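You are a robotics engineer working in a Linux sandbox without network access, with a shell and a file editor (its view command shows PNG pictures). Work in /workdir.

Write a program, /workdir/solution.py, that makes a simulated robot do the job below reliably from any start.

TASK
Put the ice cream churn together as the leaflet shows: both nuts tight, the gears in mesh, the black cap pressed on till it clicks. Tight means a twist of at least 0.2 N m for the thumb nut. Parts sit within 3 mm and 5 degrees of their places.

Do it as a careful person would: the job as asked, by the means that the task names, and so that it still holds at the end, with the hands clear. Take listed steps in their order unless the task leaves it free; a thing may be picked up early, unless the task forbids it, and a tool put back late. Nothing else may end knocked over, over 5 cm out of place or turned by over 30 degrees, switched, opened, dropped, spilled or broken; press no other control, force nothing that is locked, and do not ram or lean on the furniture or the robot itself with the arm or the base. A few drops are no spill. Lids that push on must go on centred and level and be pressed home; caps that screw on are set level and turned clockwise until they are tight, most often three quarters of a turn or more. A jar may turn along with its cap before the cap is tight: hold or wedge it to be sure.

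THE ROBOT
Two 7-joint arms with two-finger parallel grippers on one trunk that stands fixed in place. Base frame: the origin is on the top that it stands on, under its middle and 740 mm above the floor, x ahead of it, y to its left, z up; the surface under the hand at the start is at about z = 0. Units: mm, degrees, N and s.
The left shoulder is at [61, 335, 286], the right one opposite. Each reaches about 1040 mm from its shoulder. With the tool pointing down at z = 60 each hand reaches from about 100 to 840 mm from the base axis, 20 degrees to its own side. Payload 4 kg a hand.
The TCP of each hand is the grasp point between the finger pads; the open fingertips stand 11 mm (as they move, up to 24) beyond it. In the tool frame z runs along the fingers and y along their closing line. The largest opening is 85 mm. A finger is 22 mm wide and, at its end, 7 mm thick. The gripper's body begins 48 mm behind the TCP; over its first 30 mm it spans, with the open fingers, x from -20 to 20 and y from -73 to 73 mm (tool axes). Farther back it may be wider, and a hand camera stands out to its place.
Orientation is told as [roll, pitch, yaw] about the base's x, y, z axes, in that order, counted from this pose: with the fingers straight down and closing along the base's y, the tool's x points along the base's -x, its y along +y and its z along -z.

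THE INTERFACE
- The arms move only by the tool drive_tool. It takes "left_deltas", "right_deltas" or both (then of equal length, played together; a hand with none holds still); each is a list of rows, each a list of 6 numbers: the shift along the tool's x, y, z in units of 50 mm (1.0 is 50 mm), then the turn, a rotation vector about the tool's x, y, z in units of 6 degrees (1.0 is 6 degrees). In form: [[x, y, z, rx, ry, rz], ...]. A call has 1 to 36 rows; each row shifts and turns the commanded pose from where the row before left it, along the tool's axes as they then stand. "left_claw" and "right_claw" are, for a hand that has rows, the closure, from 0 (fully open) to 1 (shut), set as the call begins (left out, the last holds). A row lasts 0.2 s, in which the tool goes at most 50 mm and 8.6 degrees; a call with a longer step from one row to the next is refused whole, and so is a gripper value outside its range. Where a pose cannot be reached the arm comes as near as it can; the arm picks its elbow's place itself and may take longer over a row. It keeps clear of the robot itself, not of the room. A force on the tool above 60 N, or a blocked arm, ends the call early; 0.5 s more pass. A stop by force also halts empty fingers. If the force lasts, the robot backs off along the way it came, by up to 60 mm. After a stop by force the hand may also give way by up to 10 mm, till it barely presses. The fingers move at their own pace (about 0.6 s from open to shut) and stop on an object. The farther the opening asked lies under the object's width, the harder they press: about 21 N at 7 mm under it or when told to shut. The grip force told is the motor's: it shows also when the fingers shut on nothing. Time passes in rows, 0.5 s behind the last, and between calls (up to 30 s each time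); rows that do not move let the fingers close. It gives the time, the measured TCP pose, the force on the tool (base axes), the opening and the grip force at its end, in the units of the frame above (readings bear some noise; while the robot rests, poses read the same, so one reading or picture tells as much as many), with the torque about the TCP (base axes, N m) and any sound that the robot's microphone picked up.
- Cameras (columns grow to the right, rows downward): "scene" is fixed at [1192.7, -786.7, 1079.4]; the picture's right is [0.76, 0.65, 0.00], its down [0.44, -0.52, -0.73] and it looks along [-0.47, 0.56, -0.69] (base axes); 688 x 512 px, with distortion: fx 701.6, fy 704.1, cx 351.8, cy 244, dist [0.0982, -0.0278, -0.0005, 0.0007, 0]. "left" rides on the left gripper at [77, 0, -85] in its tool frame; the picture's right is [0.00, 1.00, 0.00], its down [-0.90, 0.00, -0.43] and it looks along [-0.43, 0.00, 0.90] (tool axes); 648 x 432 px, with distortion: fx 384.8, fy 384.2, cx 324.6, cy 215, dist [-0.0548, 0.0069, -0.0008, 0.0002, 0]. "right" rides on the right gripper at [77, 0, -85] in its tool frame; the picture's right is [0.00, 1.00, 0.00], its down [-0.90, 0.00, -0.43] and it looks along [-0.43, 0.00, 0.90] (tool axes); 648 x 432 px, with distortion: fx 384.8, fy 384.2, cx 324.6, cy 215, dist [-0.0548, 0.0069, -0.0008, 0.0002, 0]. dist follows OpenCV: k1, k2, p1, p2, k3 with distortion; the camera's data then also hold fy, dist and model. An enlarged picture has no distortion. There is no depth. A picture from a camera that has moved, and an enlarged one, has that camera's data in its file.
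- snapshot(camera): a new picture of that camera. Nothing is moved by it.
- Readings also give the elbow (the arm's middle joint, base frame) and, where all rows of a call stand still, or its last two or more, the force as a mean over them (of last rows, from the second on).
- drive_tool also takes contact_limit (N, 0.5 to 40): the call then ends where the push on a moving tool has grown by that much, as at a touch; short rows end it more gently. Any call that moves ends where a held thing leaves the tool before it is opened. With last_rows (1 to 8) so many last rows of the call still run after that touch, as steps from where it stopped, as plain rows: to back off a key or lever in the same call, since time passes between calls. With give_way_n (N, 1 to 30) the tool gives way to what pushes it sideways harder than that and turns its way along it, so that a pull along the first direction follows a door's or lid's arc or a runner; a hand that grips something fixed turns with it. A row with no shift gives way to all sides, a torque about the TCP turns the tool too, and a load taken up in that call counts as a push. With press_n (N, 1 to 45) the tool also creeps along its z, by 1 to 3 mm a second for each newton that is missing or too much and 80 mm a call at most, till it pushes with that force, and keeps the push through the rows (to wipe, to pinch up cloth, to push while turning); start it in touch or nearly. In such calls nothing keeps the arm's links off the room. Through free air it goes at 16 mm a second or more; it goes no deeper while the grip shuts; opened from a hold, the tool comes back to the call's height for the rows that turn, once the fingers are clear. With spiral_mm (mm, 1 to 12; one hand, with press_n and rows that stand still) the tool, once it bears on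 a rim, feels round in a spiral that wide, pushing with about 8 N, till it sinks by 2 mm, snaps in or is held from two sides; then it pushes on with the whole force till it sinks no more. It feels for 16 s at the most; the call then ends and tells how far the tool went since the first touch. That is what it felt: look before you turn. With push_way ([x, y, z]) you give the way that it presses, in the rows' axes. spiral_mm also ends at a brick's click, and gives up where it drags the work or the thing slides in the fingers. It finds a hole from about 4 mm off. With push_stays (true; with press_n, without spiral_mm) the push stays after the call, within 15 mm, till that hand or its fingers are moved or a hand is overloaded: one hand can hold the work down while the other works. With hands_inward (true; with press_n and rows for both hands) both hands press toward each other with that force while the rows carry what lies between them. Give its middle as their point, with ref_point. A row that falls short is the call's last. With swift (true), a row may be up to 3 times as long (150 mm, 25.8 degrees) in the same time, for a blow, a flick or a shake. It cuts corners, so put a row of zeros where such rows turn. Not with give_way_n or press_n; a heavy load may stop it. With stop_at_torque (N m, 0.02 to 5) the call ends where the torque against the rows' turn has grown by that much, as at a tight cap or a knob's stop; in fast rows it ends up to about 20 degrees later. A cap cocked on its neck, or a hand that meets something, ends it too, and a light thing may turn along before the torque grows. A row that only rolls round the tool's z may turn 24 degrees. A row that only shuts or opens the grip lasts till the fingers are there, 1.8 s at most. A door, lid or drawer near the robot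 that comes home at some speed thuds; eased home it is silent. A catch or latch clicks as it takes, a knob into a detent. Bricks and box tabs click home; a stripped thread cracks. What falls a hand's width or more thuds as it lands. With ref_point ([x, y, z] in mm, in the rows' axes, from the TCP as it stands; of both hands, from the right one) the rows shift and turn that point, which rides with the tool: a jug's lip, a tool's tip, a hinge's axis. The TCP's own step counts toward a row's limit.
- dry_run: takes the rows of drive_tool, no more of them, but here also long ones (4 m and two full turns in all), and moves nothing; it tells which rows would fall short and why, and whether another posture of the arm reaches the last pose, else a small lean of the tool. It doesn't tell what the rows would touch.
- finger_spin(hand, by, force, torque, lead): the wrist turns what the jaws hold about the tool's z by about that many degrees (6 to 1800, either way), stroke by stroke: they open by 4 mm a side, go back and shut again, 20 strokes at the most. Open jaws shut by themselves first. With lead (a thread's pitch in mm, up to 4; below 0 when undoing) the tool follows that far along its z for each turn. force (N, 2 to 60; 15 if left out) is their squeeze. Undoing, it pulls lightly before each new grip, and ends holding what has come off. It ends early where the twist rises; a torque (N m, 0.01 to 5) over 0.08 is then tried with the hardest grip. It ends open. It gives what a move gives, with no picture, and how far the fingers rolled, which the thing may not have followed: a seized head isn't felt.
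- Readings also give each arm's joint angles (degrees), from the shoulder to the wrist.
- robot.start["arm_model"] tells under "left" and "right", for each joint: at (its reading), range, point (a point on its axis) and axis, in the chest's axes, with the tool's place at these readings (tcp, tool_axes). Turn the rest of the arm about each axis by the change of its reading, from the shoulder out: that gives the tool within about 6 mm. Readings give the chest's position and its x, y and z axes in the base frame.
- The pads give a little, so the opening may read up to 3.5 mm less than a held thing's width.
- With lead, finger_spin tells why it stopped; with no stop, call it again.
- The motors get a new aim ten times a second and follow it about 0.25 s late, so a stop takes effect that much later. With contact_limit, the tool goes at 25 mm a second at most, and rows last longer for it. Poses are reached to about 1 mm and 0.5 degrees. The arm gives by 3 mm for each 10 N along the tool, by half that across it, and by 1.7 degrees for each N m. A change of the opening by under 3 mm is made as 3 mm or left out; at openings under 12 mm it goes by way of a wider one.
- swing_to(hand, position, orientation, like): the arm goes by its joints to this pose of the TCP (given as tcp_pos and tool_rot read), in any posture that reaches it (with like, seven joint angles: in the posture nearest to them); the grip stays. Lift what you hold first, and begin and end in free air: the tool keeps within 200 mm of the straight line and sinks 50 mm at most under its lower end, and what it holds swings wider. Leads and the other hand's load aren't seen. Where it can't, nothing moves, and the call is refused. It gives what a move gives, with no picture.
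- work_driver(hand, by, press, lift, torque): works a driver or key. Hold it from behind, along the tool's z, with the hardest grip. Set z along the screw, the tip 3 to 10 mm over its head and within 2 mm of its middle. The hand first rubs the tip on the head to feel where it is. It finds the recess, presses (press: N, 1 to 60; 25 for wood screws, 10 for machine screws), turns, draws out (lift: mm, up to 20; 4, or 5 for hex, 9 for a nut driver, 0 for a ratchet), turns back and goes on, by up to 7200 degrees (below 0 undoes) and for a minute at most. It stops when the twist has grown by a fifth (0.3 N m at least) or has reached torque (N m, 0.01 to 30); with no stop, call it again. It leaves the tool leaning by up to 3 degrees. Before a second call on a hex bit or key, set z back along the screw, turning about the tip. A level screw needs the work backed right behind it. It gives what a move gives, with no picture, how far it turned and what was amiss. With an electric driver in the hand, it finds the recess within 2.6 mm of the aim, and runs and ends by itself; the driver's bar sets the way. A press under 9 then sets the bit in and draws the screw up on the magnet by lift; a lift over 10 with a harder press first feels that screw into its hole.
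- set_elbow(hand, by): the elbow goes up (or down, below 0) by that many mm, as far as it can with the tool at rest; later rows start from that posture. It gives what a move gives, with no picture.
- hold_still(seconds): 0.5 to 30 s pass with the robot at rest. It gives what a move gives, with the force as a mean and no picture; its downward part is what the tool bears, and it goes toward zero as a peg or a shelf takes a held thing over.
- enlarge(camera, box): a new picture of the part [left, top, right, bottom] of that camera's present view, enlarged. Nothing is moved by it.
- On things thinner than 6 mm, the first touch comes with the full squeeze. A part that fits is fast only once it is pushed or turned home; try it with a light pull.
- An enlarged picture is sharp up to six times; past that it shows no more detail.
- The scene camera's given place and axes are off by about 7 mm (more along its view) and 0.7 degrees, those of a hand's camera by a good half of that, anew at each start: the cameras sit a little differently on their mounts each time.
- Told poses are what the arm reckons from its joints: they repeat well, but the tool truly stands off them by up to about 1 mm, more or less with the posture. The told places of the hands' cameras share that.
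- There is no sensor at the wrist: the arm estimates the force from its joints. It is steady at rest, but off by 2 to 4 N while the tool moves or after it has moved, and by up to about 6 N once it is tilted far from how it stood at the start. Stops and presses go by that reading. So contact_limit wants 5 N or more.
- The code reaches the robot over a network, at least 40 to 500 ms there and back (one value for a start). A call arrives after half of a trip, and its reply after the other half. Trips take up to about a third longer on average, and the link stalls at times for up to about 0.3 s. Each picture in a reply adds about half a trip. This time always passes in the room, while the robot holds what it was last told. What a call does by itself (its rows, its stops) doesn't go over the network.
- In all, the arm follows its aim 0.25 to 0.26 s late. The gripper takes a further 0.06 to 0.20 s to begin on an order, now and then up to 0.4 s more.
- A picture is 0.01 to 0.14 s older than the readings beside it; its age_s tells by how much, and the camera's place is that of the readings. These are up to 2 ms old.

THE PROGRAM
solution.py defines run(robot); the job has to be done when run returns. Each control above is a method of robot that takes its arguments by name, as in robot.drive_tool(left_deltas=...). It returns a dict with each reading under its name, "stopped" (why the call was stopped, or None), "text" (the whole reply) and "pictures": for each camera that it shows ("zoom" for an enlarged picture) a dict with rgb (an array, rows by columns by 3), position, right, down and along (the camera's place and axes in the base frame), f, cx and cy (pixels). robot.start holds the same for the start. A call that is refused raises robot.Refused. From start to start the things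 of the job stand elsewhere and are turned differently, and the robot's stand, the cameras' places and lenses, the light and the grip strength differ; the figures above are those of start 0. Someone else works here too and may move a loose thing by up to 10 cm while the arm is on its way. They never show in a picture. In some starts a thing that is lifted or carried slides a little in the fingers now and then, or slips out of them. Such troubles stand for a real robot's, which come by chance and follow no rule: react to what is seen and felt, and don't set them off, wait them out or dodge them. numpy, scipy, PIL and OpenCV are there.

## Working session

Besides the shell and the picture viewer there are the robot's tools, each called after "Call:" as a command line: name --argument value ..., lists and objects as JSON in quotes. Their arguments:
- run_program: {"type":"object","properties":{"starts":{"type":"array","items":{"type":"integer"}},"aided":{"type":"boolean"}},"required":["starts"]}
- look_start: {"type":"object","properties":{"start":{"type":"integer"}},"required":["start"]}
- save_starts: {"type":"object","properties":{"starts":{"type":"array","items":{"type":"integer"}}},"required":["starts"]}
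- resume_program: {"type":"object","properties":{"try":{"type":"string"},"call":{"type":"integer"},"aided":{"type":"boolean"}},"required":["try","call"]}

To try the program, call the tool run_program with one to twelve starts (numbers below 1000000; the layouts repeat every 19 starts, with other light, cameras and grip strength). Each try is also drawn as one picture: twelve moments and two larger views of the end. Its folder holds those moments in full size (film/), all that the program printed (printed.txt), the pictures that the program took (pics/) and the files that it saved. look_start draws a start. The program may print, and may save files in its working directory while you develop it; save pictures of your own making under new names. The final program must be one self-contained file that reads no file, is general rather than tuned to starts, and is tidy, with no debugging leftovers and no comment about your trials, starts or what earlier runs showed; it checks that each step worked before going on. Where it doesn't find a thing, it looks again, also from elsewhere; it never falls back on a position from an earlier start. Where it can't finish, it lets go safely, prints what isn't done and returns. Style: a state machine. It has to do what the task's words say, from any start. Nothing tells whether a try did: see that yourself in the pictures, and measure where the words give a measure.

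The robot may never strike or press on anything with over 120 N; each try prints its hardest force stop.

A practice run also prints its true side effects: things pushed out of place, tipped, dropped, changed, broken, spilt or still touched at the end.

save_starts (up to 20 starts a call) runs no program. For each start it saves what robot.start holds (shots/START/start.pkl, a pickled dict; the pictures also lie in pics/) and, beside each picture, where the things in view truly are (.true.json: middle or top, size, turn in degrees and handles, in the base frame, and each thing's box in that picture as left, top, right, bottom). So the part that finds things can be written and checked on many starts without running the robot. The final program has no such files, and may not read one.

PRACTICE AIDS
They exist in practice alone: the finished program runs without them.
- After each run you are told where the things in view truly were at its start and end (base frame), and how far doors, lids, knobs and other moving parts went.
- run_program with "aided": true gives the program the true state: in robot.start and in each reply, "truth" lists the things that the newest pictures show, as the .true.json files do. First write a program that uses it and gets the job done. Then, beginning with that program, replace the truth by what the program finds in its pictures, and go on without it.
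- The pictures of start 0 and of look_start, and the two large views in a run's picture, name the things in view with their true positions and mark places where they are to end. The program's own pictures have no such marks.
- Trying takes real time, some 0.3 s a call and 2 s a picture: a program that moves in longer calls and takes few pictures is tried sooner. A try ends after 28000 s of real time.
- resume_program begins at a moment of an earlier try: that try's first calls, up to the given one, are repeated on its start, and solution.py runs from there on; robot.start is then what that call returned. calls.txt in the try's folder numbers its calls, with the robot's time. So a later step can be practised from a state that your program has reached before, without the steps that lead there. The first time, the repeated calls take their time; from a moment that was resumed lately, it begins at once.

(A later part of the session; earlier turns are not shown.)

```bash
cd /workdir/dev; cat src/c_vision.py
```

```text
# ---------------------------------------------------------------- pictures and edge fitting


class Camera:
    """An ideal camera at a pose, with the things known to stand in its way as (shape, frame) pairs."""

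    def __init__(self, frame, focal=385.0, centre=(324, 216), size=(648, 432), blockers=()):
        self.focal, self.centre, self.size = float(focal), np.array(centre, float), np.array(size)
        self.blockers = list(blockers)
        self.place(frame)

    def place(self, frame):
        self.frame, self.from_base, self.eye = frame, inverse(frame), frame[:3, 3]

    def pixels(self, camera_points):
        return camera_points[..., :2] / np.maximum(camera_points[..., 2:], 1.0) * self.focal + self.centre

    def project(self, points):
        return self.pixels(transform(self.from_base, points))

    def inside(self, pixels, margin=2):
        return np.all((pixels >= margin) & (pixels <= self.size - 1 - margin), axis=-1)

    def at_height(self, pixels, z):
        """Where the rays through these pixels meet the level z."""
        flat = (np.asarray(pixels, float) - self.centre) / self.focal
        rays = np.concatenate([flat, np.ones(flat.shape[:-1] + (1,))], -1) @ self.frame[:3, :3].T
        return self.eye + rays * ((z - self.eye[2]) / np.minimum(rays[..., 2:], -1e-3))

    def blocked(self, points, others=()):
        """Which points are hidden by the blockers or by other (shape, frame) pairs."""
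        result = np.zeros(len(points), bool)
        if not len(points):
            return result
        lengths = np.linalg.norm(points - self.eye, axis=1)
        rays = (points - self.eye) / lengths[:, None]
        aim = unit(rays.mean(0))
        cone = math.acos(min((rays @ aim).min(), 1))
        for shape, frame in [*others, *self.blockers]:
            axes = frame[:3, :3]
            eye, way = (self.eye - frame[:3, 3]) @ axes, aim @ axes
            to_middle = shape.middle - eye
            distance = math.sqrt(to_middle @ to_middle)
            if distance < shape.radius or (math.acos(min(way @ to_middle / distance, 1))
                                           < cone + math.asin(shape.radius / distance)):
                result |= shape.hides(eye, rays @ axes, lengths - 0.4, way, cone)
        return result

    def edges(self, shape, frame, most=900):
        """The shape's edge points that this view shows: their indices, and how many points each stands for."""
        placed = self.from_base @ frame
        index = shape.contour(inverse(placed)[:3, 3])
        points = transform(placed, shape.points[index])
        index = index[(points[:, 2] > 20) & self.inside(self.pixels(points), 3)]
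        stride = max(len(index) / most, 1)
        index = index[(np.arange(int(len(index) / stride)) * stride).astype(int)]
        return index[~self.blocked(transform(frame, shape.points[index]), [(shape, frame)])], stride

    def trace(self, shape, frame, index, stride):
        """For edge points: their place in the camera's frame, pixel, normal and length in the picture."""
        placed = self.from_base @ frame
        points = transform(placed, shape.points[index])
        pixels = self.pixels(points)
        along = self.pixels(points + shape.steps[index] @ placed[:3, :3].T) - pixels
        lengths = np.linalg.norm(along, axis=1) + 1e-9
        return points, pixels, along[:, ::-1] * (1, -1) / lengths[:, None], lengths * stride


class View(Camera):
    """An undistorted picture; correction is the camera's true pose in the frame of its told pose."""

    def __init__(self, picture, correction, opening):
        axes = Rotation.from_matrix(np.column_stack([picture["right"], picture["down"], picture["along"]]))
        self.told, self.rgb = pose(picture["position"], axes.as_matrix()), picture["rgb"]
        size = self.rgb.shape[1::-1]
        self.tool = self.told @ inverse(CAMERA_MOUNT)
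        self.fingers = finger_shape(round(opening)), self.tool
        super().__init__(self.told @ correction, picture["f"], (picture["cx"], picture["cy"]), size, [self.fingers])
        if picture.get("dist") is not None:
            lens = np.array([[self.focal, 0, self.centre[0]], [0, picture["fy"], self.centre[1]], [0, 0, 1]])
            ideal = lens.copy()
            ideal[1, 1] = self.focal
            maps = cv2.initUndistortRectifyMap(lens, np.array(picture["dist"], float), None, ideal, size, cv2.CV_32FC1)
            self.rgb = cv2.remap(self.rgb, *maps, cv2.INTER_CUBIC, borderMode=cv2.BORDER_REPLICATE)
        tone = cv2.GaussianBlur((self.rgb.astype(np.float32) / 255 + 0.02) ** 0.8 * 255, (0, 0), 0.9)
        self.slopes = [cv2.Sobel(tone, cv2.CV_32F, dx, 1 - dx, scale=1 / 8) for dx in (1, 0)]
        self.grain = float(np.percentile(np.linalg.norm(self.slopes[0], axis=2)[::4, ::4], 35))
        self.neutral = np.array([95.0, 101.0, 97.0])
        self._maps, self._tints, self._silhouettes = {}, {}, {}

    def silhouette(self, shape, frame):
        key = id(shape), frame.tobytes()
        if key not in self._silhouettes:
            mask = np.zeros(self.rgb.shape[:2], np.uint8)
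            triangles = transform(self.from_base @ frame, shape.triangles)
            for corners in self.pixels(triangles[(triangles[..., 2] > 20).all(1)]).round().astype(np.int32):
                cv2.fillConvexPoly(mask, corners, 1)
            self._silhouettes[key] = cv2.dilate(mask, np.ones((5, 5), np.uint8)) > 0
        return self._silhouettes[key]

    def unblocked(self):
        """The pixels that show none of the blockers."""
        return ~np.any([self.silhouette(*blocker) for blocker in self.blockers], axis=0)

    def balance(self, board):
        """Takes the board's colour for neutral, which evens out the light and the camera's cast."""
        samples = self.rgb[self.silhouette(BOARD.shape, board) & self.unblocked()]
        if len(samples) > 3000:
            self.neutral, self._tints = np.median(samples, 0), {}

    def tint(self, name):
        """The pixels of a named colour, as ones."""
        if not self._tints:
            light = cv2.GaussianBlur(self.rgb.astype(np.float32), (0, 0), 0.8) / self.neutral
            logs, bright = np.log(light + 0.06), light.max(2)
            red, blue = logs[..., 0] - logs[..., 1], logs[..., 2] - logs[..., 1]
            grey = (np.abs(red - 0.11) < 0.06) & (np.abs(blue - 0.02) < 0.075)
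            around = cv2.morphologyEx(bright, cv2.MORPH_CLOSE, np.ones((29, 29), np.uint8))
            self._tints = {"green": (red < -0.15) & (blue < 0), "blue": (blue > 0.22) & (red < -0.1),
                           "red": (red > 0.5) & (blue > -0.4), "brass": (red + blue < -0.17) & (red > 0.05),
                           "cream": (np.abs(red - 0.15) < 0.07) & (blue < -0.14) & (red + blue < -0.02),
                           "white": grey & (bright > 1.5), "grey": grey & (bright > 0.4), "dark": bright < 0.33,
                           "black": (bright < 0.45 * np.minimum(around, 1)) & (np.abs(red + blue) < 0.3) & (red < 0.3),
                           "wood": (red > 0.2) & (blue < -0.2) & (np.abs(red + blue) < 0.12),
                           "paper": (np.abs(red - 0.13) < 0.06) & (np.abs(blue + 0.04) < 0.07) & (bright > 0.8)}
        return self._tints[name].astype(np.float32)

    def brightness(self, points):
        columns, rows = np.clip(self.project(points), 0, self.size - 1).round().astype(int).T
        return float(self.rgb[rows, columns].mean())

    def _saturate(self, slope):
        return slope ** 2 / (slope ** 2 + (1.5 + 2.5 * self.grain) ** 2)

    def nearest_edges(self, pixels, normals, reach):
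        """For each pixel, the offset along its normal to the likeliest edge, and that edge's clearness."""
        offsets = np.arange(-int(reach) - 2, int(reach) + 3, dtype=np.float32)
        probes = (pixels[:, None] + normals[:, None] * offsets[:, None]).astype(np.float32)
        gx, gy = (cv2.remap(slope, probes[..., 0], probes[..., 1], cv2.INTER_LINEAR) for slope in self.slopes)
        nx, ny = normals.T.astype(np.float32)[:, :, None, None]
        across = np.linalg.norm(gx * nx + gy * ny, axis=2)
        along = np.linalg.norm(gx * ny - gy * nx, axis=2)
        before, here, after = across[:, :-2], across[:, 1:-1], across[:, 2:]
        clear = self._saturate(np.maximum(here - 1.5 * along[:, 1:-1], 0)) * ((here >= before) & (here > after))
        best = np.argmax(clear * here ** 0.25 * np.exp(-(offsets[1:-1] / (reach + 0.5)) ** 2), axis=1)
        rows = np.arange(len(best))
        before, here, after = before[rows, best], here[rows, best], after[rows, best]
        fraction = 0.5 * (before - after) / np.minimum(before - 2 * here + after, -1e-6)
        return offsets[1:-1][best] + np.clip(fraction, -0.5, 0.5), clear[rows, best]

    def edge_maps(self, reach):
        """For eight directions of the normal: how clear and near an edge is at each pixel."""
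        if reach not in self._maps:
            gx, gy = self.slopes
            kernel = cv2.getStructuringElement(cv2.MORPH_ELLIPSE, (2 * int(reach * 0.6) + 1,) * 2)
            maps = []
            for angle in np.arange(8) * np.pi / 8:
                nx, ny = float(np.cos(angle)), float(np.sin(angle))
                slope = np.linalg.norm(gx * nx + gy * ny, axis=2) - np.linalg.norm(gx * ny - gy * nx, axis=2)
                clear = cv2.dilate(self._saturate(np.maximum(slope, 0) * 0.7), kernel)
                clear = cv2.GaussianBlur(clear, (0, 0), reach * 0.45)
                maps.append(clear - 0.5 * cv2.blur(clear, (8 * reach + 1,) * 2))
            self._maps[reach] = np.array(maps, np.float16)
        return self._maps[reach]


def nudged(frame, centre, step):
    """The frame after a small shift and a small turn (radians) about a centre."""
    rotation = cv2.Rodrigues(np.asarray(step[3:], float))[0]
    return pose(rotation @ (frame[:3, 3] - centre) + centre + step[:3], rotation @ frame[:3, :3])


def edge_rows(view, shape, frame, edges, reach):
    """Matches edge points to the picture: their places, pixel gradients (base frame), misses and weights."""
    points, pixels, normals, lengths = view.trace(shape, frame, *edges)
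    misses, clear = view.nearest_edges(pixels, normals, reach)
    depth = points[:, 2:]
    gradients = np.column_stack([normals, -(normals * points[:, :2] / depth).sum(1)]) * view.focal / depth
    weights = clear * np.minimum(lengths, 12) / 12
    return transform(view.frame, points), gradients @ view.frame[:3, :3].T, misses, weights


def robust_step(jacobian, misses, weights, stiffness, pull):
    """A Gauss-Newton step that discounts outliers; the prior's stiffness pulls the step toward pull."""
    step = np.zeros(jacobian.shape[1])
    for _ in range(4):
        trust = weights / (1 + (misses - jacobian @ step) ** 2) ** 2
        normal = jacobian.T @ (jacobian * trust[:, None]) + stiffness
        step = np.linalg.solve(normal, jacobian.T @ (trust * misses) + stiffness @ pull)
    return step


def fit_together(sights, frame, reaches, shift=(20, 20, 20), swivel=(20, 20, 20), prior=None, axes=np.eye(3)):
    """Refines the pose that the shapes share on the pictures' edges; sights are (shape, view) pairs.

    The reaches are search distances in mm, coarse to fine. shift (mm) and swivel (degrees) tell how far
    the pose may stray from the prior along and about the given axes."""
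    prior, middle = frame if prior is None else prior, sights[0][0].middle
    both = np.kron(np.eye(2), axes)
    stiffness = both @ np.diag(1 / np.concatenate([shift, np.radians(swivel)]) ** 2) @ both.T
    for reach in reaches:
        visible = [view.edges(shape, frame) for shape, view in sights]
        for _ in range(2):
            centre = transform(frame, middle)
            rows = []
            for (shape, view), edges in zip(sights, visible):
                if len(edges[0]):
                    pixel_reach = np.clip(reach * view.focal / np.linalg.norm(centre - view.eye), 1.5, 45)
                    points, gradients, misses, weights = edge_rows(view, shape, frame, edges, pixel_reach)
                    jacobian = np.hstack([gradients, np.cross(points - centre, gradients)])
                    scale = max(0.35 * pixel_reach, 0.6)
                    rows.append((jacobian / scale, misses / scale, weights))
            if not rows:
                return frame
            pull = np.concatenate([transform(prior, middle) - centre,
                                   np.radians(turn_vector(prior[:3, :3] @ frame[:3, :3].T))])
            frame = nudged(frame, centre, robust_step(*(np.concatenate(part) for part in zip(*rows)), stiffness, pull))
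    return frame


def fit(shape, frame, views, reaches, *limits, **options):
    return fit_together([(shape, view) for view in views], frame, reaches, *limits, **options)


def agreement(shape, frame, views, tolerance=0.25):
    """The share of the shape's visible edges that the pictures confirm, and their length in mm."""
    confirmed = total = 0.0
    for view in views:
        edges = view.edges(shape, frame)
        if len(edges[0]):
            points, pixels, normals, lengths = view.trace(shape, frame, *edges)
            scale = view.focal / np.median(points[:, 2])
            allowed = max(tolerance * scale, 1.0)
            misses, clear = view.nearest_edges(pixels, normals, 1.5 * allowed)
            confirmed += (lengths * clear * np.exp(-0.5 * (misses / allowed) ** 2)).sum() / scale
            total += lengths.sum() / scale
    return confirmed / max(total, 1e-9), confirmed


def scan(shape, frame, views, offsets, reach):
    """How well the edges match for each shift of the pose, and their length; reach (mm) is the miss tolerated."""
    scores, total = np.zeros(len(offsets)), 1e-9
    for view in views:
        edges = view.edges(shape, frame, 260)
        if len(edges[0]) < 8:
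            continue
        points, _, normals, lengths = view.trace(shape, frame, *edges)
        scale = view.focal / points[:, 2].mean()
        bins = np.round(np.arctan2(normals[:, 1], normals[:, 0]) * 8 / np.pi).astype(np.int32) % 8
        maps = view.edge_maps(int(min((2, 3, 4, 6, 9, 13, 19), key=lambda n: abs(n - reach * scale))))
        x, y, z = points.T.astype(np.float32)[:, None] + (offsets @ view.frame[:3, :3]).T.astype(np.float32)[..., None]
        z = np.float32(view.focal) / np.maximum(z, 1)
        columns, rows = (np.clip(flat * z + np.float32(centre + 0.5), 0, int(size) - 1).astype(np.int32)
                         for flat, centre, size in zip((x, y), view.centre, view.size))
        scores += maps[bins, rows, columns].astype(np.float32) @ (lengths / scale).astype(np.float32)
        total += lengths.sum() / scale
    return scores / total, total


def peaks(places, scores, count, apart):
    """The best-scoring places that lie some way apart."""
    chosen, scores = [], np.array(scores, float)
    while len(chosen) < count and np.isfinite(scores).any():
        chosen.append(places[np.argmax(scores)])
        scores[np.linalg.norm(places - chosen[-1], axis=1) < apart] = -np.inf
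    return chosen
```

```bash
cd /workdir/dev; cat src/d_finder.py src/e_hand.py
```

```text
# ---------------------------------------------------------------- finding things in pictures

SMALL = 40.0  # parts of less than this radius need a close look
TABLE_MIDDLE, TABLE_HALF = np.array([550.0, 0.0]), np.array([450.0, 690.0])


def off_board(board, points):
    """How far points lie beyond the board's edge, seen from above."""
    beyond = np.abs(transform(inverse(board), points)[..., :2] - BOARD_MIDDLE) - BOARD_HALF
    return np.linalg.norm(np.maximum(beyond, 0), axis=-1)


def seeds(kind, views, board, count):
    """Places on the table where the views agree on the kind's colour, the likeliest first."""
    height, radius = kind.spot
    pitch = max(radius / 3, 3.0)
    places = grid((TABLE_HALF[0], pitch), (TABLE_HALF[1], pitch), (0, 1)) + (*TABLE_MIDDLE, height + BOARD_TOP)
    evidence, weight = np.zeros(len(places)), np.zeros(len(places))
    for view in views:
        size = (int(1.7 * radius * view.focal / (1.1 * view.eye[2] - height)) // 2 * 2 + 1,) * 2
        free, pixels = view.unblocked().astype(np.float32), view.project(places)
        seen = view.inside(pixels)
        columns, rows = pixels[seen].round().astype(int).T
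        tinted = free * view.tint(kind.tint)
        around = cv2.blur(tinted, (4 * size[0] + 1,) * 2) / (cv2.blur(free, (4 * size[0] + 1,) * 2) + 0.1)
        evidence[seen] += (cv2.blur(tinted, size) * (1 - around))[rows, columns]
        weight[seen] += cv2.blur(free, size)[rows, columns]
    scores = evidence / (weight + 0.5)
    if board is not None:
        scores *= 0.4 + 0.6 * np.exp(-(off_board(board, places) / 90) ** 2)
    return peaks(places[scores > 0.08], scores[scores > 0.08], count, 2 * radius)


def best_views(views, place, radius, count=3):
    """The views that show the most of a ball round a place."""
    ball = place + grid((radius, radius / 2), (radius, radius / 2), (0, 1)) * 0.8
    shares = [np.mean(view.inside(view.project(ball)) & ~view.blocked(ball)) / np.linalg.norm(view.eye - place)
              for view in views]
    return [views[index] for index in np.argsort(shares)[::-1][:count] if shares[index] > 0.3 * max(shares)]


def bore_darkness(frame, view):
    """How much darker the cap's bore looks than the ring round it, if it faces the camera."""
    if angle_between(-frame[:3, 2], view.eye - frame[:3, 3]) > 70:
        return 0.0
    bore, ring = (view.brightness(transform(frame, np.pad(np.vstack([circle(r, 40) for r in radii]), ((0, 0), (0, 1)))))
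                  for radii in ((1, 2, 3), (5.6, 6.2, 6.8)))
    return float(np.clip(0.8 - bore / (ring + 1), -0.4, 0.4))


class Sighting:
    """A kind at a pose, and how well the views bear it out."""

    def __init__(self, kind, frame, views, tolerance=0.25):
        self.kind, self.frame = kind, frame
        self.match, self.length = agreement(kind.shape, frame, views, tolerance)
        self.merit = self.length * (1 - 0.6 * (1 - self.match) / max(self.match, 0.05))
        if kind is CAP:
            self.merit += 80 * sum(bore_darkness(frame, view) for view in views)


def likeliest(sightings):
    return max(sightings, key=lambda sighting: sighting.merit)


def reach_for(shape, place, views):
    """The coarsest miss, in mm, from which a fit still finds its way."""
    return max(min(shape.radius / 14, 5.0), 2 * np.median([np.linalg.norm(place - view.eye) / view.focal for view in views]))


def recognise(kind, place, views, spread, lies, levels=(0, BOARD_TOP, 21)):
    """The best sighting of a kind that lies in one of the given ways within spread of a place."""
    shape = kind.shape
    views = best_views(views, place, shape.radius) or views[:1]
    reach = reach_for(shape, place, views)
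    offsets = np.vstack([grid((spread, reach), (spread, reach), (0, 1)) + (0, 0, level) for level in levels])
    guesses = []
    for rotation in lies:
        frame = pose((*(place - rotation @ shape.middle)[:2], -(shape.vertices @ rotation[2]).min()), rotation)
        scores, length = scan(shape, frame, views, offsets, reach)
        guesses.append((scores.max() * length ** 0.3, shifted(frame, offsets[scores.argmax()])))
    sightings = []
    for _, frame in sorted(guesses, key=lambda guess: -guess[0])[:3 + len(lies) // 25]:
        frame = fit(shape, frame, views, reach * np.array([1.3, 1, 0.7, 0.5, 0.3]), (10, 10, 4), (8, 8, 10))
        sightings.append(Sighting(kind, frame, views))
    best = likeliest(sightings)
    twins = [fit(shape, best.frame @ twin, views, reach * np.array([1, 0.5, 0.3]), (3, 3, 3), (5, 5, 5)) for twin in kind.twins]
    return likeliest([best, *(Sighting(kind, frame, views) for frame in twins)])


def track(kind, frame, views, shift, swivel, spread=0.0):
    """A thing's pose anew, near the one known; shift and swivel tell how far off that may be."""
    reach = reach_for(kind.shape, transform(frame, kind.shape.middle), views)
    starts = [frame]
    if spread:
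        offsets = grid((spread, reach / 2), (spread, reach / 2), (0, 1))
        starts.append(shifted(frame, offsets[scan(kind.shape, frame, views, offsets, reach)[0].argmax()]))
    reaches = np.geomspace(min(reach * 1.3, 3.0), 0.4, 5)
    return likeliest(Sighting(kind, fit(kind.shape, start, views, reaches, shift, swivel), views, 0.35) for start in starts)


def track_held(kind, hold, view):
    """The pose of a part in the fingers. It can slide along the pads and pivot between them."""
    shape, axes = kind.shape, view.tool[:3, :3]

    def settled(frame):
        frame = fit(shape, frame, [view], (2, 1.5, 1, 0.7, 0.5, 0.4), (1.5, 0.5, 0.7), (0.7, 2, 3), axes=axes)
        return Sighting(kind, frame, [view], 0.35)

    best = settled(view.tool @ hold)
    if best.match < 0.5:
        offsets, guesses = grid((10, 1), (0, 1), (14, 1)) @ axes.T, []
        for pivot in range(-40, 41, 4):
            frame = view.tool @ pose((0, 0, 12), turn(Y, pivot)) @ pose((0, 0, -12)) @ hold
            scores = scan(shape, frame, [view], offsets, 1.2)[0]
            guesses.append((scores.max(), shifted(frame, offsets[scores.argmax()])))
        slid = likeliest(settled(frame) for _, frame in sorted(guesses, key=lambda guess: -guess[0])[:4])
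        if slid.match > best.match + 0.08:
            best = slid
    return best


def is_gone(thing, view):
    """Whether a wide view plainly shows that a thing is no longer where it was."""
    outline = view.silhouette(thing.shape, thing.frame)
    visible = outline & view.unblocked()
    if not view.inside(view.project(thing.middle()), 25) or visible.sum() < 0.6 * outline.sum():
        return False
    if thing.shape.radius < SMALL:
        return view.tint("dark" if thing.kind is CAP else thing.kind.tint)[visible].mean() < 0.1 and (
            agreement(thing.shape, thing.frame, [view], 1.5)[0] < 0.4)
    return track(thing.kind, thing.frame, [view], (2, 2, 1), (1, 1, 2)).match < 0.3


def find_board(pail, views):
    """The pail looks the same from both sides; the board's edges tell which way round its frame is."""
    return max((pail, spun(pail, 180)), key=lambda frame: agreement(BOARD.shape, frame, views, 2.0)[0])


def find_leaflet(board, views):
    """The leaflet stands behind the board: its place is where its face covers the most paper and no wood."""
    face = transform(LEAFLET_FACE, grid((205, 20.5), (0, 1), (145, 29)) + (0, 0, 152))
    offsets = (grid((240, 8), (100, 8), (0, 1)) + (0, 290, -BOARD_TOP)) @ board[:3, :3].T + board[:3, 3]
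    guesses = []
    for yaw in yaw_of(board) + np.arange(-24, 25, 4):
        places = offsets[:, None] + face @ turn(Z, yaw).T
        scores = np.zeros(len(offsets))
        for view in views:
            pixels = view.project(places)
            columns, rows = np.moveaxis(np.clip(pixels, 0, view.size - 1).astype(int), -1, 0)
            worth = (view.tint("paper") - view.tint("wood")) * view.unblocked()
            scores += (worth[rows, columns] * view.inside(pixels)).sum(1)
        guesses.append((scores.max(), upright(offsets[scores.argmax()], yaw)))
    frame = max(guesses, key=lambda guess: guess[0])[1]
    return fit(LEAFLET.shape, frame, views, (12, 8, 4), (10, 10, 0.1), (0.1, 0.1, 3))


# ---------------------------------------------------------------- arms

UPPER_ARM, FOREARM, WRIST = 420.8, 314.3, 309.5


class Trouble(Exception):
    """A step didn't go as planned."""


class Slipped(Trouble):
    """The held part has left the fingers."""


def attitude(tool):
    """A tool's lean from straight down, as a rotation vector, and its yaw."""
    lean = turn_onto(-Z, tool[:3, 2])
    return np.append(turn_vector(lean), yaw_of(lean.T @ tool[:3, :3] @ DOWN))


def tool_at(position, lean_and_yaw):
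    lean = lean_and_yaw[:3]
    return pose(position, turn(lean, np.linalg.norm(lean)) @ turn(Z, lean_and_yaw[3]) @ DOWN)


class Hand:
    """One arm with its gripper and camera."""

    def __init__(self, robot, side):
        self.robot, self.side, self.sign = robot, side, 1 if side == "left" else -1
        self.shoulder = np.add(robot.start["chest position"], robot.start["arm_model"][side]["point"][1])
        self.correction, self.calibrated = np.eye(4), False
        self.load = None  # the thing in the fingers
        self.hold = None  # its pose in the tool frame
        self._read(robot.start)
        self.tool = self.told

    def _read(self, reply):
        def reading(name):
            return np.array(reply[f"{self.side}_{name}"], float)

        self.reply = reply
        rotation = Rotation.from_euler("xyz", reading("tool_rot"), degrees=True).as_matrix()
        self.told = pose(reading("tcp_pos"), rotation @ DOWN)
        self.width, self.force, self.elbow = float(reading("width")), reading("wrist_force"), reading("elbow")
        self.roll = -self.sign * reading("joint angles")[6]

    def call(self, control, **arguments):
        """Runs a control of the robot that leaves the tool at a place known only from the readings."""
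        self._read(getattr(self.robot, control)(**arguments))
        self.tool = self.told
        return self.reply

    def posture(self, tools):
        """With the elbow up: the wrist's distance from the shoulder, its bend and roll, and the elbow's place."""
        axes = tools[..., :3, :3]
        reach = tools[..., :3, 3] - WRIST * axes[..., 2] - self.shoulder
        span = np.linalg.norm(reach, axis=-1, keepdims=True)
        along = np.minimum((span ** 2 + UPPER_ARM ** 2 - FOREARM ** 2) / (2 * span), UPPER_ARM)
        up = Z - reach * reach[..., 2:] / span ** 2
        elbow = reach / span * along + up / np.linalg.norm(up, axis=-1, keepdims=True) * np.sqrt(UPPER_ARM ** 2 - along ** 2)
        x, y, z = np.moveaxis(np.einsum("...ij,...i->...j", axes, reach - elbow), -1, 0)
        return span[..., 0], np.degrees(np.arctan2(np.hypot(x, y), z)), np.degrees(np.arctan2(y, x)), elbow + self.shoulder

    def strain(self, tools):
        """A cost that grows toward the arm's limits and is infinite past them."""
        span, bend, roll, _ = self.posture(tools)
        across = -self.sign * tools[..., 1, 3]
        nearness = np.array([(span - 660) / 62, (360 - span) / 80, (bend - 92) / 19, (35 - bend) / 20,
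                             (np.abs(roll) - 120) / 40, (across - 100) / 200])
        return np.where(nearness.max(0) > 1, np.inf, (np.maximum(nearness, 0) ** 2).sum(0))

    def drive(self, poses, opening=None, **options):
        """Goes through the poses, one a row. Returns why it was stopped, if it was."""
        if opening is not None:
            options[f"{self.side}_claw"] = float(np.clip(1 - opening / FULL_OPENING, 0, 1))
        for first in range(0, len(poses), 36):
            chunk = poses[first:first + 36]
            steps = [inverse(a) @ b for a, b in zip([self.tool, *chunk], chunk)]
            rows = [np.concatenate([step[:3, 3] / 50, turn_vector(step[:3, :3]) / 6]).tolist() for step in steps]
            stopped = self.call("drive_tool", **{f"{self.side}_deltas": rows}, **options)["stopped"]
            if self.load and (opening is None or opening < 1):
                self.check_load()
            if stopped:
                return stopped
            if any("out of reach" in key for key in self.reply) and gap(self.told, chunk[-1]) + twist_between(self.told, chunk[-1]) > 5:
                raise Trouble(f"the {self.side} arm can't reach")
            if gap(self.told, chunk[-1]) < 3 and twist_between(self.told, chunk[-1]) < 1.5 and "press_n" not in options:
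                self.tool = chunk[-1]
        return None

    def check_load(self):
        if self.width < 0.6:
            raise Slipped(f"the {self.load.kind.name} slipped out of the fingers")

    def follow(self, path, pace=40.0, opening=None, **options):
        """Follows straight lines through the poses, easing in and out, at no more than pace mm a row."""
        path = [self.tool, *path]
        rows = np.cumsum([0] + [max(gap(a, b) / pace, twist_between(a, b) / 7.5, 1e-6) for a, b in zip(path, path[1:])])
        count = int(np.ceil(rows[-1])) + (2 if rows[-1] > 1 else 0)
        speeds = np.minimum(np.minimum(np.arange(count), np.arange(count)[::-1]) / 3 + 0.34, 1)
        places = np.interp(np.cumsum(speeds) / speeds.sum() * rows[-1], rows, np.arange(len(path)))
        poses = [blend(path[min(int(t), len(path) - 2)], path[min(int(t), len(path) - 2) + 1], t - min(int(t), len(path) - 2))
                 for t in places]
        return self.drive(poses + [path[-1]], opening, **options)

    def move(self, path, pace=40.0, opening=None):
        """A move through free air."""
        stopped = self.follow(path, pace, opening)
        if stopped:
            raise Trouble(f"the {self.side} arm was stopped: {stopped}")

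    def feel_to(self, goal, via=None, limit=6.0):
        """A slow move that ends at a touch. Tells whether it touched."""
        return bool(self.follow([goal] if via is None else [via, goal], 5.0, contact_limit=limit))

    def press(self, way, force, search=None):
        """Pushes along a way given in base axes; with search, it first feels that many mm round for a hole."""
        options = {"spiral_mm": search} if search else {}
        self.drive([self.tool] * 5, press_n=force, push_way=(way @ self.tool[:3, :3]).tolist(), **options)

    def set_opening(self, opening):
        self.drive([self.tool], opening)

    def raise_elbow(self):
        sag = self.posture(self.told)[3][2] - self.elbow[2]
        if sag > 12:
            tool = self.tool
            self.call("set_elbow", hand=self.side, by=float(sag + 10))
            self.tool = tool if gap(tool, self.told) < 3 else self.told

    def camera(self, tool):
        """The hand's camera as it would stand at a pose of the tool."""
        return Camera(tool @ CAMERA_MOUNT @ self.correction)

    def look(self, target=None, span=None):
        """A picture: the whole view, or enlarged so that it shows span mm round the target."""
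        if target is None:
            picture = self.robot.snapshot(camera=self.side)["pictures"][self.side]
        else:
            camera = self.camera(self.tool)
            half = np.clip(camera.focal * span / 2 / np.linalg.norm(target - camera.eye), 34, 216) * np.array([1.5, 1])
            middle = np.clip(camera.project(target), half, camera.size - half)
            box = [int(round(n)) for n in (*(middle - half), *(middle + half))]
            picture = self.robot.enlarge(camera=self.side, box=box)["pictures"]["zoom"]
        view = View(picture, self.correction, self.width)
        self.tool = view.tool
        return view

    def calibrate(self):
        """Finds how the camera truly sits from the pads that it sees. Returns how well they then match."""
        self.correction = np.eye(4)
        self.set_opening(FULL_OPENING)
        sights = [(pad_shape(self.width), self.look(transform(self.tool, (0, y, -4)), 50)) for y in (46, -46)]
        self.set_opening(34)
        self.drive([self.tool] * 2)
        sights.append((pad_shape(self.width), self.look(transform(self.tool, (0, 0, 5)), 50)))
        for _, view in sights:
            view.place(CAMERA_MOUNT)
            view.blockers = []
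        offsets = grid((9, 1), (9, 1), (12, 1.5)) @ CAMERA_MOUNT[:3, :3].T
        scores = sum(scan(shape, np.eye(4), [view], offsets, 0.8)[0] for shape, view in sights)
        results = []
        for offset in peaks(offsets, scores, 3, 2.5):
            frame = fit_together(sights, pose(offset), (1.5, 1, 0.7, 0.5, 0.4, 0.3), (4, 4, 4), (0.5, 0.5, 0.5))
            results.append((np.mean([agreement(shape, frame, [view], 0.12)[0] for shape, view in sights]), frame))
        match, frame = max(results, key=lambda result: result[0])
        self.correction = inverse(CAMERA_MOUNT) @ inverse(frame) @ CAMERA_MOUNT
        return match
```

```bash
cd /workdir/dev; cat src/f_room.py
```

```text
# ---------------------------------------------------------------- planning round what is known to stand in the room

SAFE_GAP = 22.0
TALLEST_LOOSE = 135.0


def backed(tool, distance):
    return tool @ pose((0, 0, -distance))


def crowding(clearance):
    return 6.0 / max(clearance, 0.5)


class Plan:
    """A hand takes a thing by a grip (the tool in the thing's frame) and brings it to a goal."""

    def __init__(self, hand, thing, grip, width, opening, goal, final):
        self.hand, self.thing, self.grip, self.width, self.opening = hand, thing, grip, width, opening
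        self.goal, self.final = goal, final


class Room:
    """The ground and the given things, as obstacles."""

    def __init__(self, things, board):
        self.things = [thing for thing in things if thing.frame is not None]
        self.board = board
        self.cloud = np.vstack([(0, 0, -1000), *(transform(thing.frame, thing.shape.cloud) for thing in self.things)])
        self.tree = cKDTree(self.cloud)
        self._patches = {}

    def heights(self, points):
        """How far points are above the board or, beside it, above the table."""
        if self.board is None:
            return points[..., 2]
        local = transform(inverse(self.board), points)
        return points[..., 2] - BOARD_TOP * np.all(np.abs(local[..., :2] - BOARD_MIDDLE) < BOARD_HALF, axis=-1)

    def ground_gap(self, tools, opening):
        corners = gripper_corners(round(opening))
        return self.heights(corners @ np.swapaxes(tools[..., :3, :3], -1, -2) + tools[..., None, :3, 3]).min(-1)

    def hand_gap(self, hand, tool, opening, most=SAFE_GAP + 3):
        """How near the hand and the forearm come to any thing."""
        cell = tuple(np.round(tool[:3, 3] / 40))
        if cell not in self._patches:
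            near = np.linalg.norm(self.cloud - np.multiply(cell, 40), axis=1) < 230
            self._patches[cell] = self.cloud[near & (self.cloud[:, 2] > cell[2] * 40 - 90)].astype(np.float32)
        wrist = backed(tool, WRIST)[:3, 3]
        arm = np.vstack([np.linspace(backed(tool, 150)[:3, 3], wrist, 5), np.linspace(wrist, hand.posture(tool)[3], 7)])
        most = min(most, self.tree.query(arm, distance_upper_bound=55 + most)[0].min() - 55)
        return gripper_gap(transform(inverse(tool), self._patches[cell]), opening, most)

    def free_gap(self, hand, tool, opening):
        """How near the hand or its load comes to any thing or to the ground."""
        least = min(self.hand_gap(hand, tool, opening), self.ground_gap(tool, opening))
        if hand.load:
            points = transform(tool @ hand.hold, hand.load.shape.sparse)
            least = min(least, self.heights(points).min(), self.tree.query(points, distance_upper_bound=30)[0].min())
        return least

    def route(self, hand, goal, opening):
        """A clear path for the tool: straight if it may be, else up, across and down. None if there is none."""
        start, opening = hand.tool, max(opening, hand.width)
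        first, last = attitude(start), attitude(goal)
        ends = self.free_gap(hand, start, opening), self.free_gap(hand, goal, opening)
        turns = [wrap(last[3] - first[3]) + whole for whole in (0, 360, -360)]
        for level, yaw in itertools.product((0, *range(120, 440, 25)), sorted(turns, key=abs)[:2]):
            last[3] = first[3] + yaw
            low, high = (np.maximum(end[:3, 3], (-np.inf, -np.inf, level)) for end in (start, goal))
            count = int(max(np.linalg.norm(high - low) / 25, np.abs(last - first).max() / 12)) + 2
            crossing = [tool_at(low + (high - low) * s, first + (last - first) * s) for s in np.linspace(0, 1, count)]
            if level:
                crossing = [self._within_reach(hand, tool) for tool in crossing]
            if not self._playable(hand, np.array([start, *crossing, goal])):
                continue
            needs = [min(SAFE_GAP, ends[0] - 2 + 0.3 * gap(tool, start), ends[1] - 2 + 0.3 * gap(tool, goal))
                     for tool in crossing]
            checks = list(zip(crossing, needs))
            for end, top, need in ((start, crossing[0], ends[0]), (goal, crossing[-1], ends[1])):
                steps = np.linspace(0, 1, int(gap(end, top) / 25) + 2)[1:]
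                checks += [(blend(end, top, s), min(need, 8) - 2) for s in steps]
            far = [tool for tool in crossing if min(np.linalg.norm((tool - end)[:2, 3]) for end in (start, goal)) > 60]
            if all(self._lowest(hand, tool) > TALLEST_LOOSE for tool in far) and all(
                    self.free_gap(hand, tool, opening) >= need for tool, need in checks[::3] + checks[1::3] + checks[2::3]):
                return [*crossing, goal]
        return None

    @staticmethod
    def _lowest(hand, tool):
        lowest = tool[2, 3] - fingertip(hand.width)
        return min(lowest, transform(tool @ hand.hold, hand.load.shape.sparse)[:, 2].min()) if hand.load else lowest

    @staticmethod
    def _within_reach(hand, tool):
        reach = backed(tool, WRIST)[:3, 3] - hand.shoulder
        flat = np.linalg.norm(reach[:2])
        allowed = np.sqrt(np.clip(flat ** 2, 300 ** 2 - reach[2] ** 2, max(712 ** 2 - reach[2] ** 2, 0)))
        return shifted(tool, reach * (1, 1, 0) * (allowed / flat - 1))

    @staticmethod
    def _playable(hand, tools):
        span, bend, roll, _ = hand.posture(tools)
        roll = np.unwrap(np.append(hand.roll, roll), period=360)[1:]
        return (span.max() < max(728, span[0] + 1) and bend.max() < max(114, bend[0] + 1) and bend.min() > min(10, bend[0] - 1)
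                and np.abs(roll).max() < max(170, abs(roll[0]) + 5) and abs(roll[-1]) < 175)

    def aside(self, hand, tool, distance):
        """A pose level with the tool's and that far from it, from which the camera looks past the load."""
        back = -unit(tool[:3, 0] * (1, 1, 0))
        for angle in (180, 130, -130, 90, -90, 0):
            for lift in (0, 20, 45):
                moved = shifted(tool, turn(Z, angle) @ back * distance + (0, 0, lift))
                if np.isfinite(hand.strain(moved)) and all(
                        self.free_gap(hand, blend(tool, moved, share), hand.width) > 7 for share in (0.3, 0.6, 1)):
                    return moved
        return shifted(tool, (0, 0, 30))

    def in_sight(self, eye, target, radius):
        """Whether no thing stands between an eye and a ball round the target."""
        length = np.linalg.norm(eye - target)
        steps = np.arange(radius + 6, length, 8.0)
        distances = self.tree.query(target + np.outer(steps, unit(eye - target)), distance_upper_bound=30)[0]
        return bool(np.all(distances > np.minimum(radius * 0.7, 20) * (1 - steps / length) + 2))

    def viewpoints(self, hand, target, radius, unlike=()):
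        """Poses of the tool, best first, from which the camera sees the target along a way unlike the given ones."""
        outward = unit((target - hand.shoulder) * (1, 1, 0))
        yaw = attitude(hand.tool)[3]
        tools, sights = [], []
        for lean, turned in itertools.product((0, 20, 40, -15), range(0, 360, 30)):
            rotation = tool_at(target, np.append(np.cross(outward, Z) * lean, yaw + turned))[:3, :3]
            for ahead, aside, distance in itertools.product((0.1, 0.4), (-0.4, 0, 0.4), (250, 310, 390)):
                sights.append(rotation @ unit((-ahead, aside, 1)))
                tools.append(pose(target - sights[-1] * (distance + radius) - rotation @ CAMERA_MOUNT[:3, 3], rotation))
        tools, sights = np.array(tools), np.array(sights)
        costs = (2 * hand.strain(tools) + np.abs(hand.posture(tools)[2] - hand.roll) / 90 + 3 * (1 + tools[:, 2, 2])
                 + np.linalg.norm(tools[:, :3, 3] - hand.tool[:3, 3], axis=1) / 250
                 + np.linalg.norm(tools[:, :3, 3] - target, axis=1) / 100 + 20 * (sights[:, 2] + np.cos(0.4)) ** 2)
        for way in unlike:
            costs += np.maximum(35 - np.degrees(np.arccos(np.clip(sights @ unit(way), -1, 1))), 0) / 4
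        costs[tools[:, 2, 3] < 220] = np.inf
        hidden_ones = []
        for tool in tools[np.argsort(costs)[:min(np.isfinite(costs).sum(), 150)]]:
            if self.hand_gap(hand, tool, FULL_OPENING) > SAFE_GAP:
                if self.in_sight(transform(tool, CAMERA_MOUNT[:3, 3]), target, radius):
                    yield tool
                else:
                    hidden_ones.append(tool)
        yield from hidden_ones[:3]

    def free_spots(self, hand, radius, count=3):
        """Open places on the board, handy for this hand, to set a part down."""
        spots = transform(self.board, grid((360, 20), (110, 20), (0, 1)) + (*BOARD_MIDDLE, 0))
        spots[:, 2] = BOARD_TOP
        low = self.tree.query(spots + (0, 0, 15))[0]
        high = self.tree.query(spots + (0, 0, 110))[0]
        scores = (np.minimum(low - radius, 60) + np.minimum(high, 170) / 2
                  - np.abs(np.linalg.norm((spots - hand.shoulder)[:, :2], axis=1) - 520) / 4)
        return peaks(spots, np.where(low > radius + 12, scores, -np.inf), count, 70)

    def _picks(self, hand, thing, final):
        """Grips that this hand can reach without touching the ground, the cheapest first."""
        grips, widths, slants, sides, costs = thing.kind.grips()
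        tools = thing.frame @ grips
        keep = tools[:, 2, 2] < -0.45
        if final:
            keep &= (slants <= thing.kind.slant) & ((sides == 0) | (thing.kind.slant > 0))
            costs = costs + slants / 20
        grips, widths, costs, tools = grips[keep], widths[keep], costs[keep], tools[keep]
        costs = costs + hand.strain(tools) + hand.strain(backed(tools, 45)) + 3 * (1 + tools[:, 2, 2])
        costs += np.abs(hand.posture(tools)[2] - hand.roll) / 400
        settle = self.heights(transform(thing.frame, thing.shape.cloud)).min()
        for width in np.unique(widths):
            rows = np.flatnonzero((widths == width) & np.isfinite(costs))
            above = self.ground_gap(tools[rows], width) - (settle if settle < 3 else 0)
            costs[rows] += np.where(above > 0.6, np.maximum(2.5 - above, 0) * 0.6, np.inf)
        order = np.argsort(costs)[:np.isfinite(costs).sum()]
        return zip(costs[order], grips[order], widths[order])

    def _rests(self, hand, thing, grip, width, spots):
        """Poses on the board in which the thing is easier to take than now, with their costs."""
        closing, goals, costs = grip[:3, 1], [], []
        rests = [(turn(closing, sign * tilt), 4.0 if tilt > 45 else 0.0, 0.03 * (tilt % 90))
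                 for tilt in thing.kind.rests for sign in (1, -1)[:1 + (tilt > 0)]
                 if tilt < 45 or tilt < tilt_of(thing.frame) - 30]
        if tilt_of(thing.frame) > 45:
            rests.append((thing.frame[:3, :3], 12.0, 0.0))
        for rotation, unfinished, wobble in rests:
            if (rotation @ grip[:3, :3])[2, 2] > -0.45:
                continue
            lowest = (thing.shape.vertices @ rotation[2]).min()
            raised = max(1.2 - ((gripper_corners(round(width)) @ grip[:3, :3].T + grip[:3, 3]) @ rotation[2]).min() + lowest, 0)
            if raised > 3:
                continue
            middle = rotation @ thing.shape.middle
            lying = pose((-middle[0], -middle[1], raised - lowest), rotation)
            for rank, spot in enumerate(spots):
                placed = np.array([upright(spot, yaw) @ lying for yaw in range(0, 360, 30)])
                away = np.maximum(placed[:, :3, 2] @ unit((spot - hand.shoulder) * (1, 1, 0)), 0)
                goals.append(placed)
                costs.append(unfinished + wobble + 0.6 * raised + 0.3 * rank + 8 * away
                             + 3 * (1 + (rotation @ grip[:3, :3])[2, 2]))
        return (np.concatenate(goals), np.concatenate(costs)) if goals else (np.zeros((0, 4, 4)), np.zeros(0))

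    def best_goal(self, hand, grip, width, goals, costs, rise, most=np.inf, roll=None):
        """Of the goals for a held thing, the cheapest at which the hand has room to let go: (cost, goal) or None."""
        tools = goals @ grip
        above = tools.copy()
        above[:, 2, 3] += rise
        costs = costs + hand.strain(tools) + hand.strain(above)
        costs += np.abs(hand.posture(tools)[2] - (hand.roll if roll is None else roll)) / 400
        best = None
        for index in np.argsort(costs)[:12]:
            if costs[index] >= most:
                break
            clearance = self.hand_gap(hand, tools[index], min(width + 6, FULL_OPENING), 12)
            if clearance > 1.0 and costs[index] + crowding(clearance) - crowding(12) < most:
                most = costs[index] + crowding(clearance) - crowding(12)
                best = most, goals[index]
        return best

    def plan(self, hand, thing, seats, least=np.inf):
        """The best way for a hand to bring a thing to one of the seats or, with none, to an easier pose on the board.

        Returns (cost, plan), or None if there is no way that costs less than least."""
        final = seats is not None
        spots = [] if final else self.free_spots(hand, thing.shape.radius)
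        rise = thing.kind.entry - thing.kind.seat + 15 if final else 40
        best = None
        for cost, grip, width in itertools.islice(self._picks(hand, thing, final), 1000 if final else 5000):
            if cost >= least:
                break
            tool = thing.frame @ grip
            goals, costs = (seats, np.zeros(len(seats))) if final else self._rests(hand, thing, grip, width, spots)
            if not len(goals) or cost + costs.min() >= least:
                continue
            for spare in (22, 14, 8):
                opening = min(width + spare, FULL_OPENING)
                clearance = self.hand_gap(hand, tool, opening, 12)
                if clearance > 4:
                    break
            cost += crowding(clearance) - crowding(12) + (22 - spare) / 20
            if clearance < 1.0 or cost + costs.min() >= least or self.ground_gap(tool, opening) < -2:
                continue
            found = self.best_goal(hand, grip, width, goals, costs, rise, least - cost, hand.posture(tool)[2])
            if found and thing.kind.can_pinch(grip, width) and all(
                    self.hand_gap(hand, backed(tool, back), opening, 3) > 1 for back in (20, 45)):
                least = cost + found[0]
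                best = least, Plan(hand, thing, grip, width, opening, found[1], final)
        return best


class Coverage:
    """How much each place on the table is still worth a look, and from where to look next."""

    def __init__(self):
        self.places = grid((TABLE_HALF[0], 30), (TABLE_HALF[1], 30), (0, 1)) + (*TABLE_MIDDLE, 25)
        self.unseen = np.ones(len(self.places))
        self.used = set()

    def best_view(self, hands, active, board, near=None):
        """The hand and the pose of its tool, high over everything, that shows the most that is worth seeing."""
        if board is None:
            outside = np.abs(self.places[:, :2] - (500, 0)) - 200
        else:
            outside = np.abs(transform(inverse(board), self.places)[:, :2] - BOARD_MIDDLE) - BOARD_HALF - 40
        worth = self.unseen * (0.03 + np.exp(-np.linalg.norm(np.maximum(outside, 0), axis=1) / 50))
        if near is not None:
            worth *= 0.1 + np.exp(-(np.linalg.norm((self.places - near)[:, :2], axis=1) / 200) ** 2)
        options = []
        for hand, x, y, yaw in itertools.product(hands, (300, 420, 540, 640), (-100, 60, 220, 380, 540), range(0, 360, 45)):
            tool = tool_at((x, hand.sign * y, 380), np.array([0, 0, 0, yaw]))
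            if (hand.side, x, y, yaw) not in self.used and np.isfinite(hand.strain(tool)):
                gain = worth @ self._quality(hand.camera(tool))
                options.append((gain * (1 if hand is active else 0.6), (hand.side, x, y, yaw), hand, tool))
        _, key, hand, tool = max(options, key=lambda option: option[0])
        self.used.add(key)
        return hand, tool

    def _quality(self, camera):
        """How well each place shows, with the shut fingers at the bottom of the picture."""
        pixels = camera.project(self.places)
        behind_fingers = pixels[:, 1] - 250 > 1.2 * np.maximum(np.abs(pixels[:, 0] - 324) - 45, 0)
        steepness = (camera.eye[2] - self.places[:, 2]) / np.linalg.norm(camera.eye - self.places, axis=1)
        return (camera.inside(pixels, 25) & ~behind_fingers) * steepness ** 2

    def note(self, view):
        hidden_places = view.blocked(self.places)
        self.unseen *= 1 - self._quality(view) * np.where(hidden_places, 0.3, 0.9)
```

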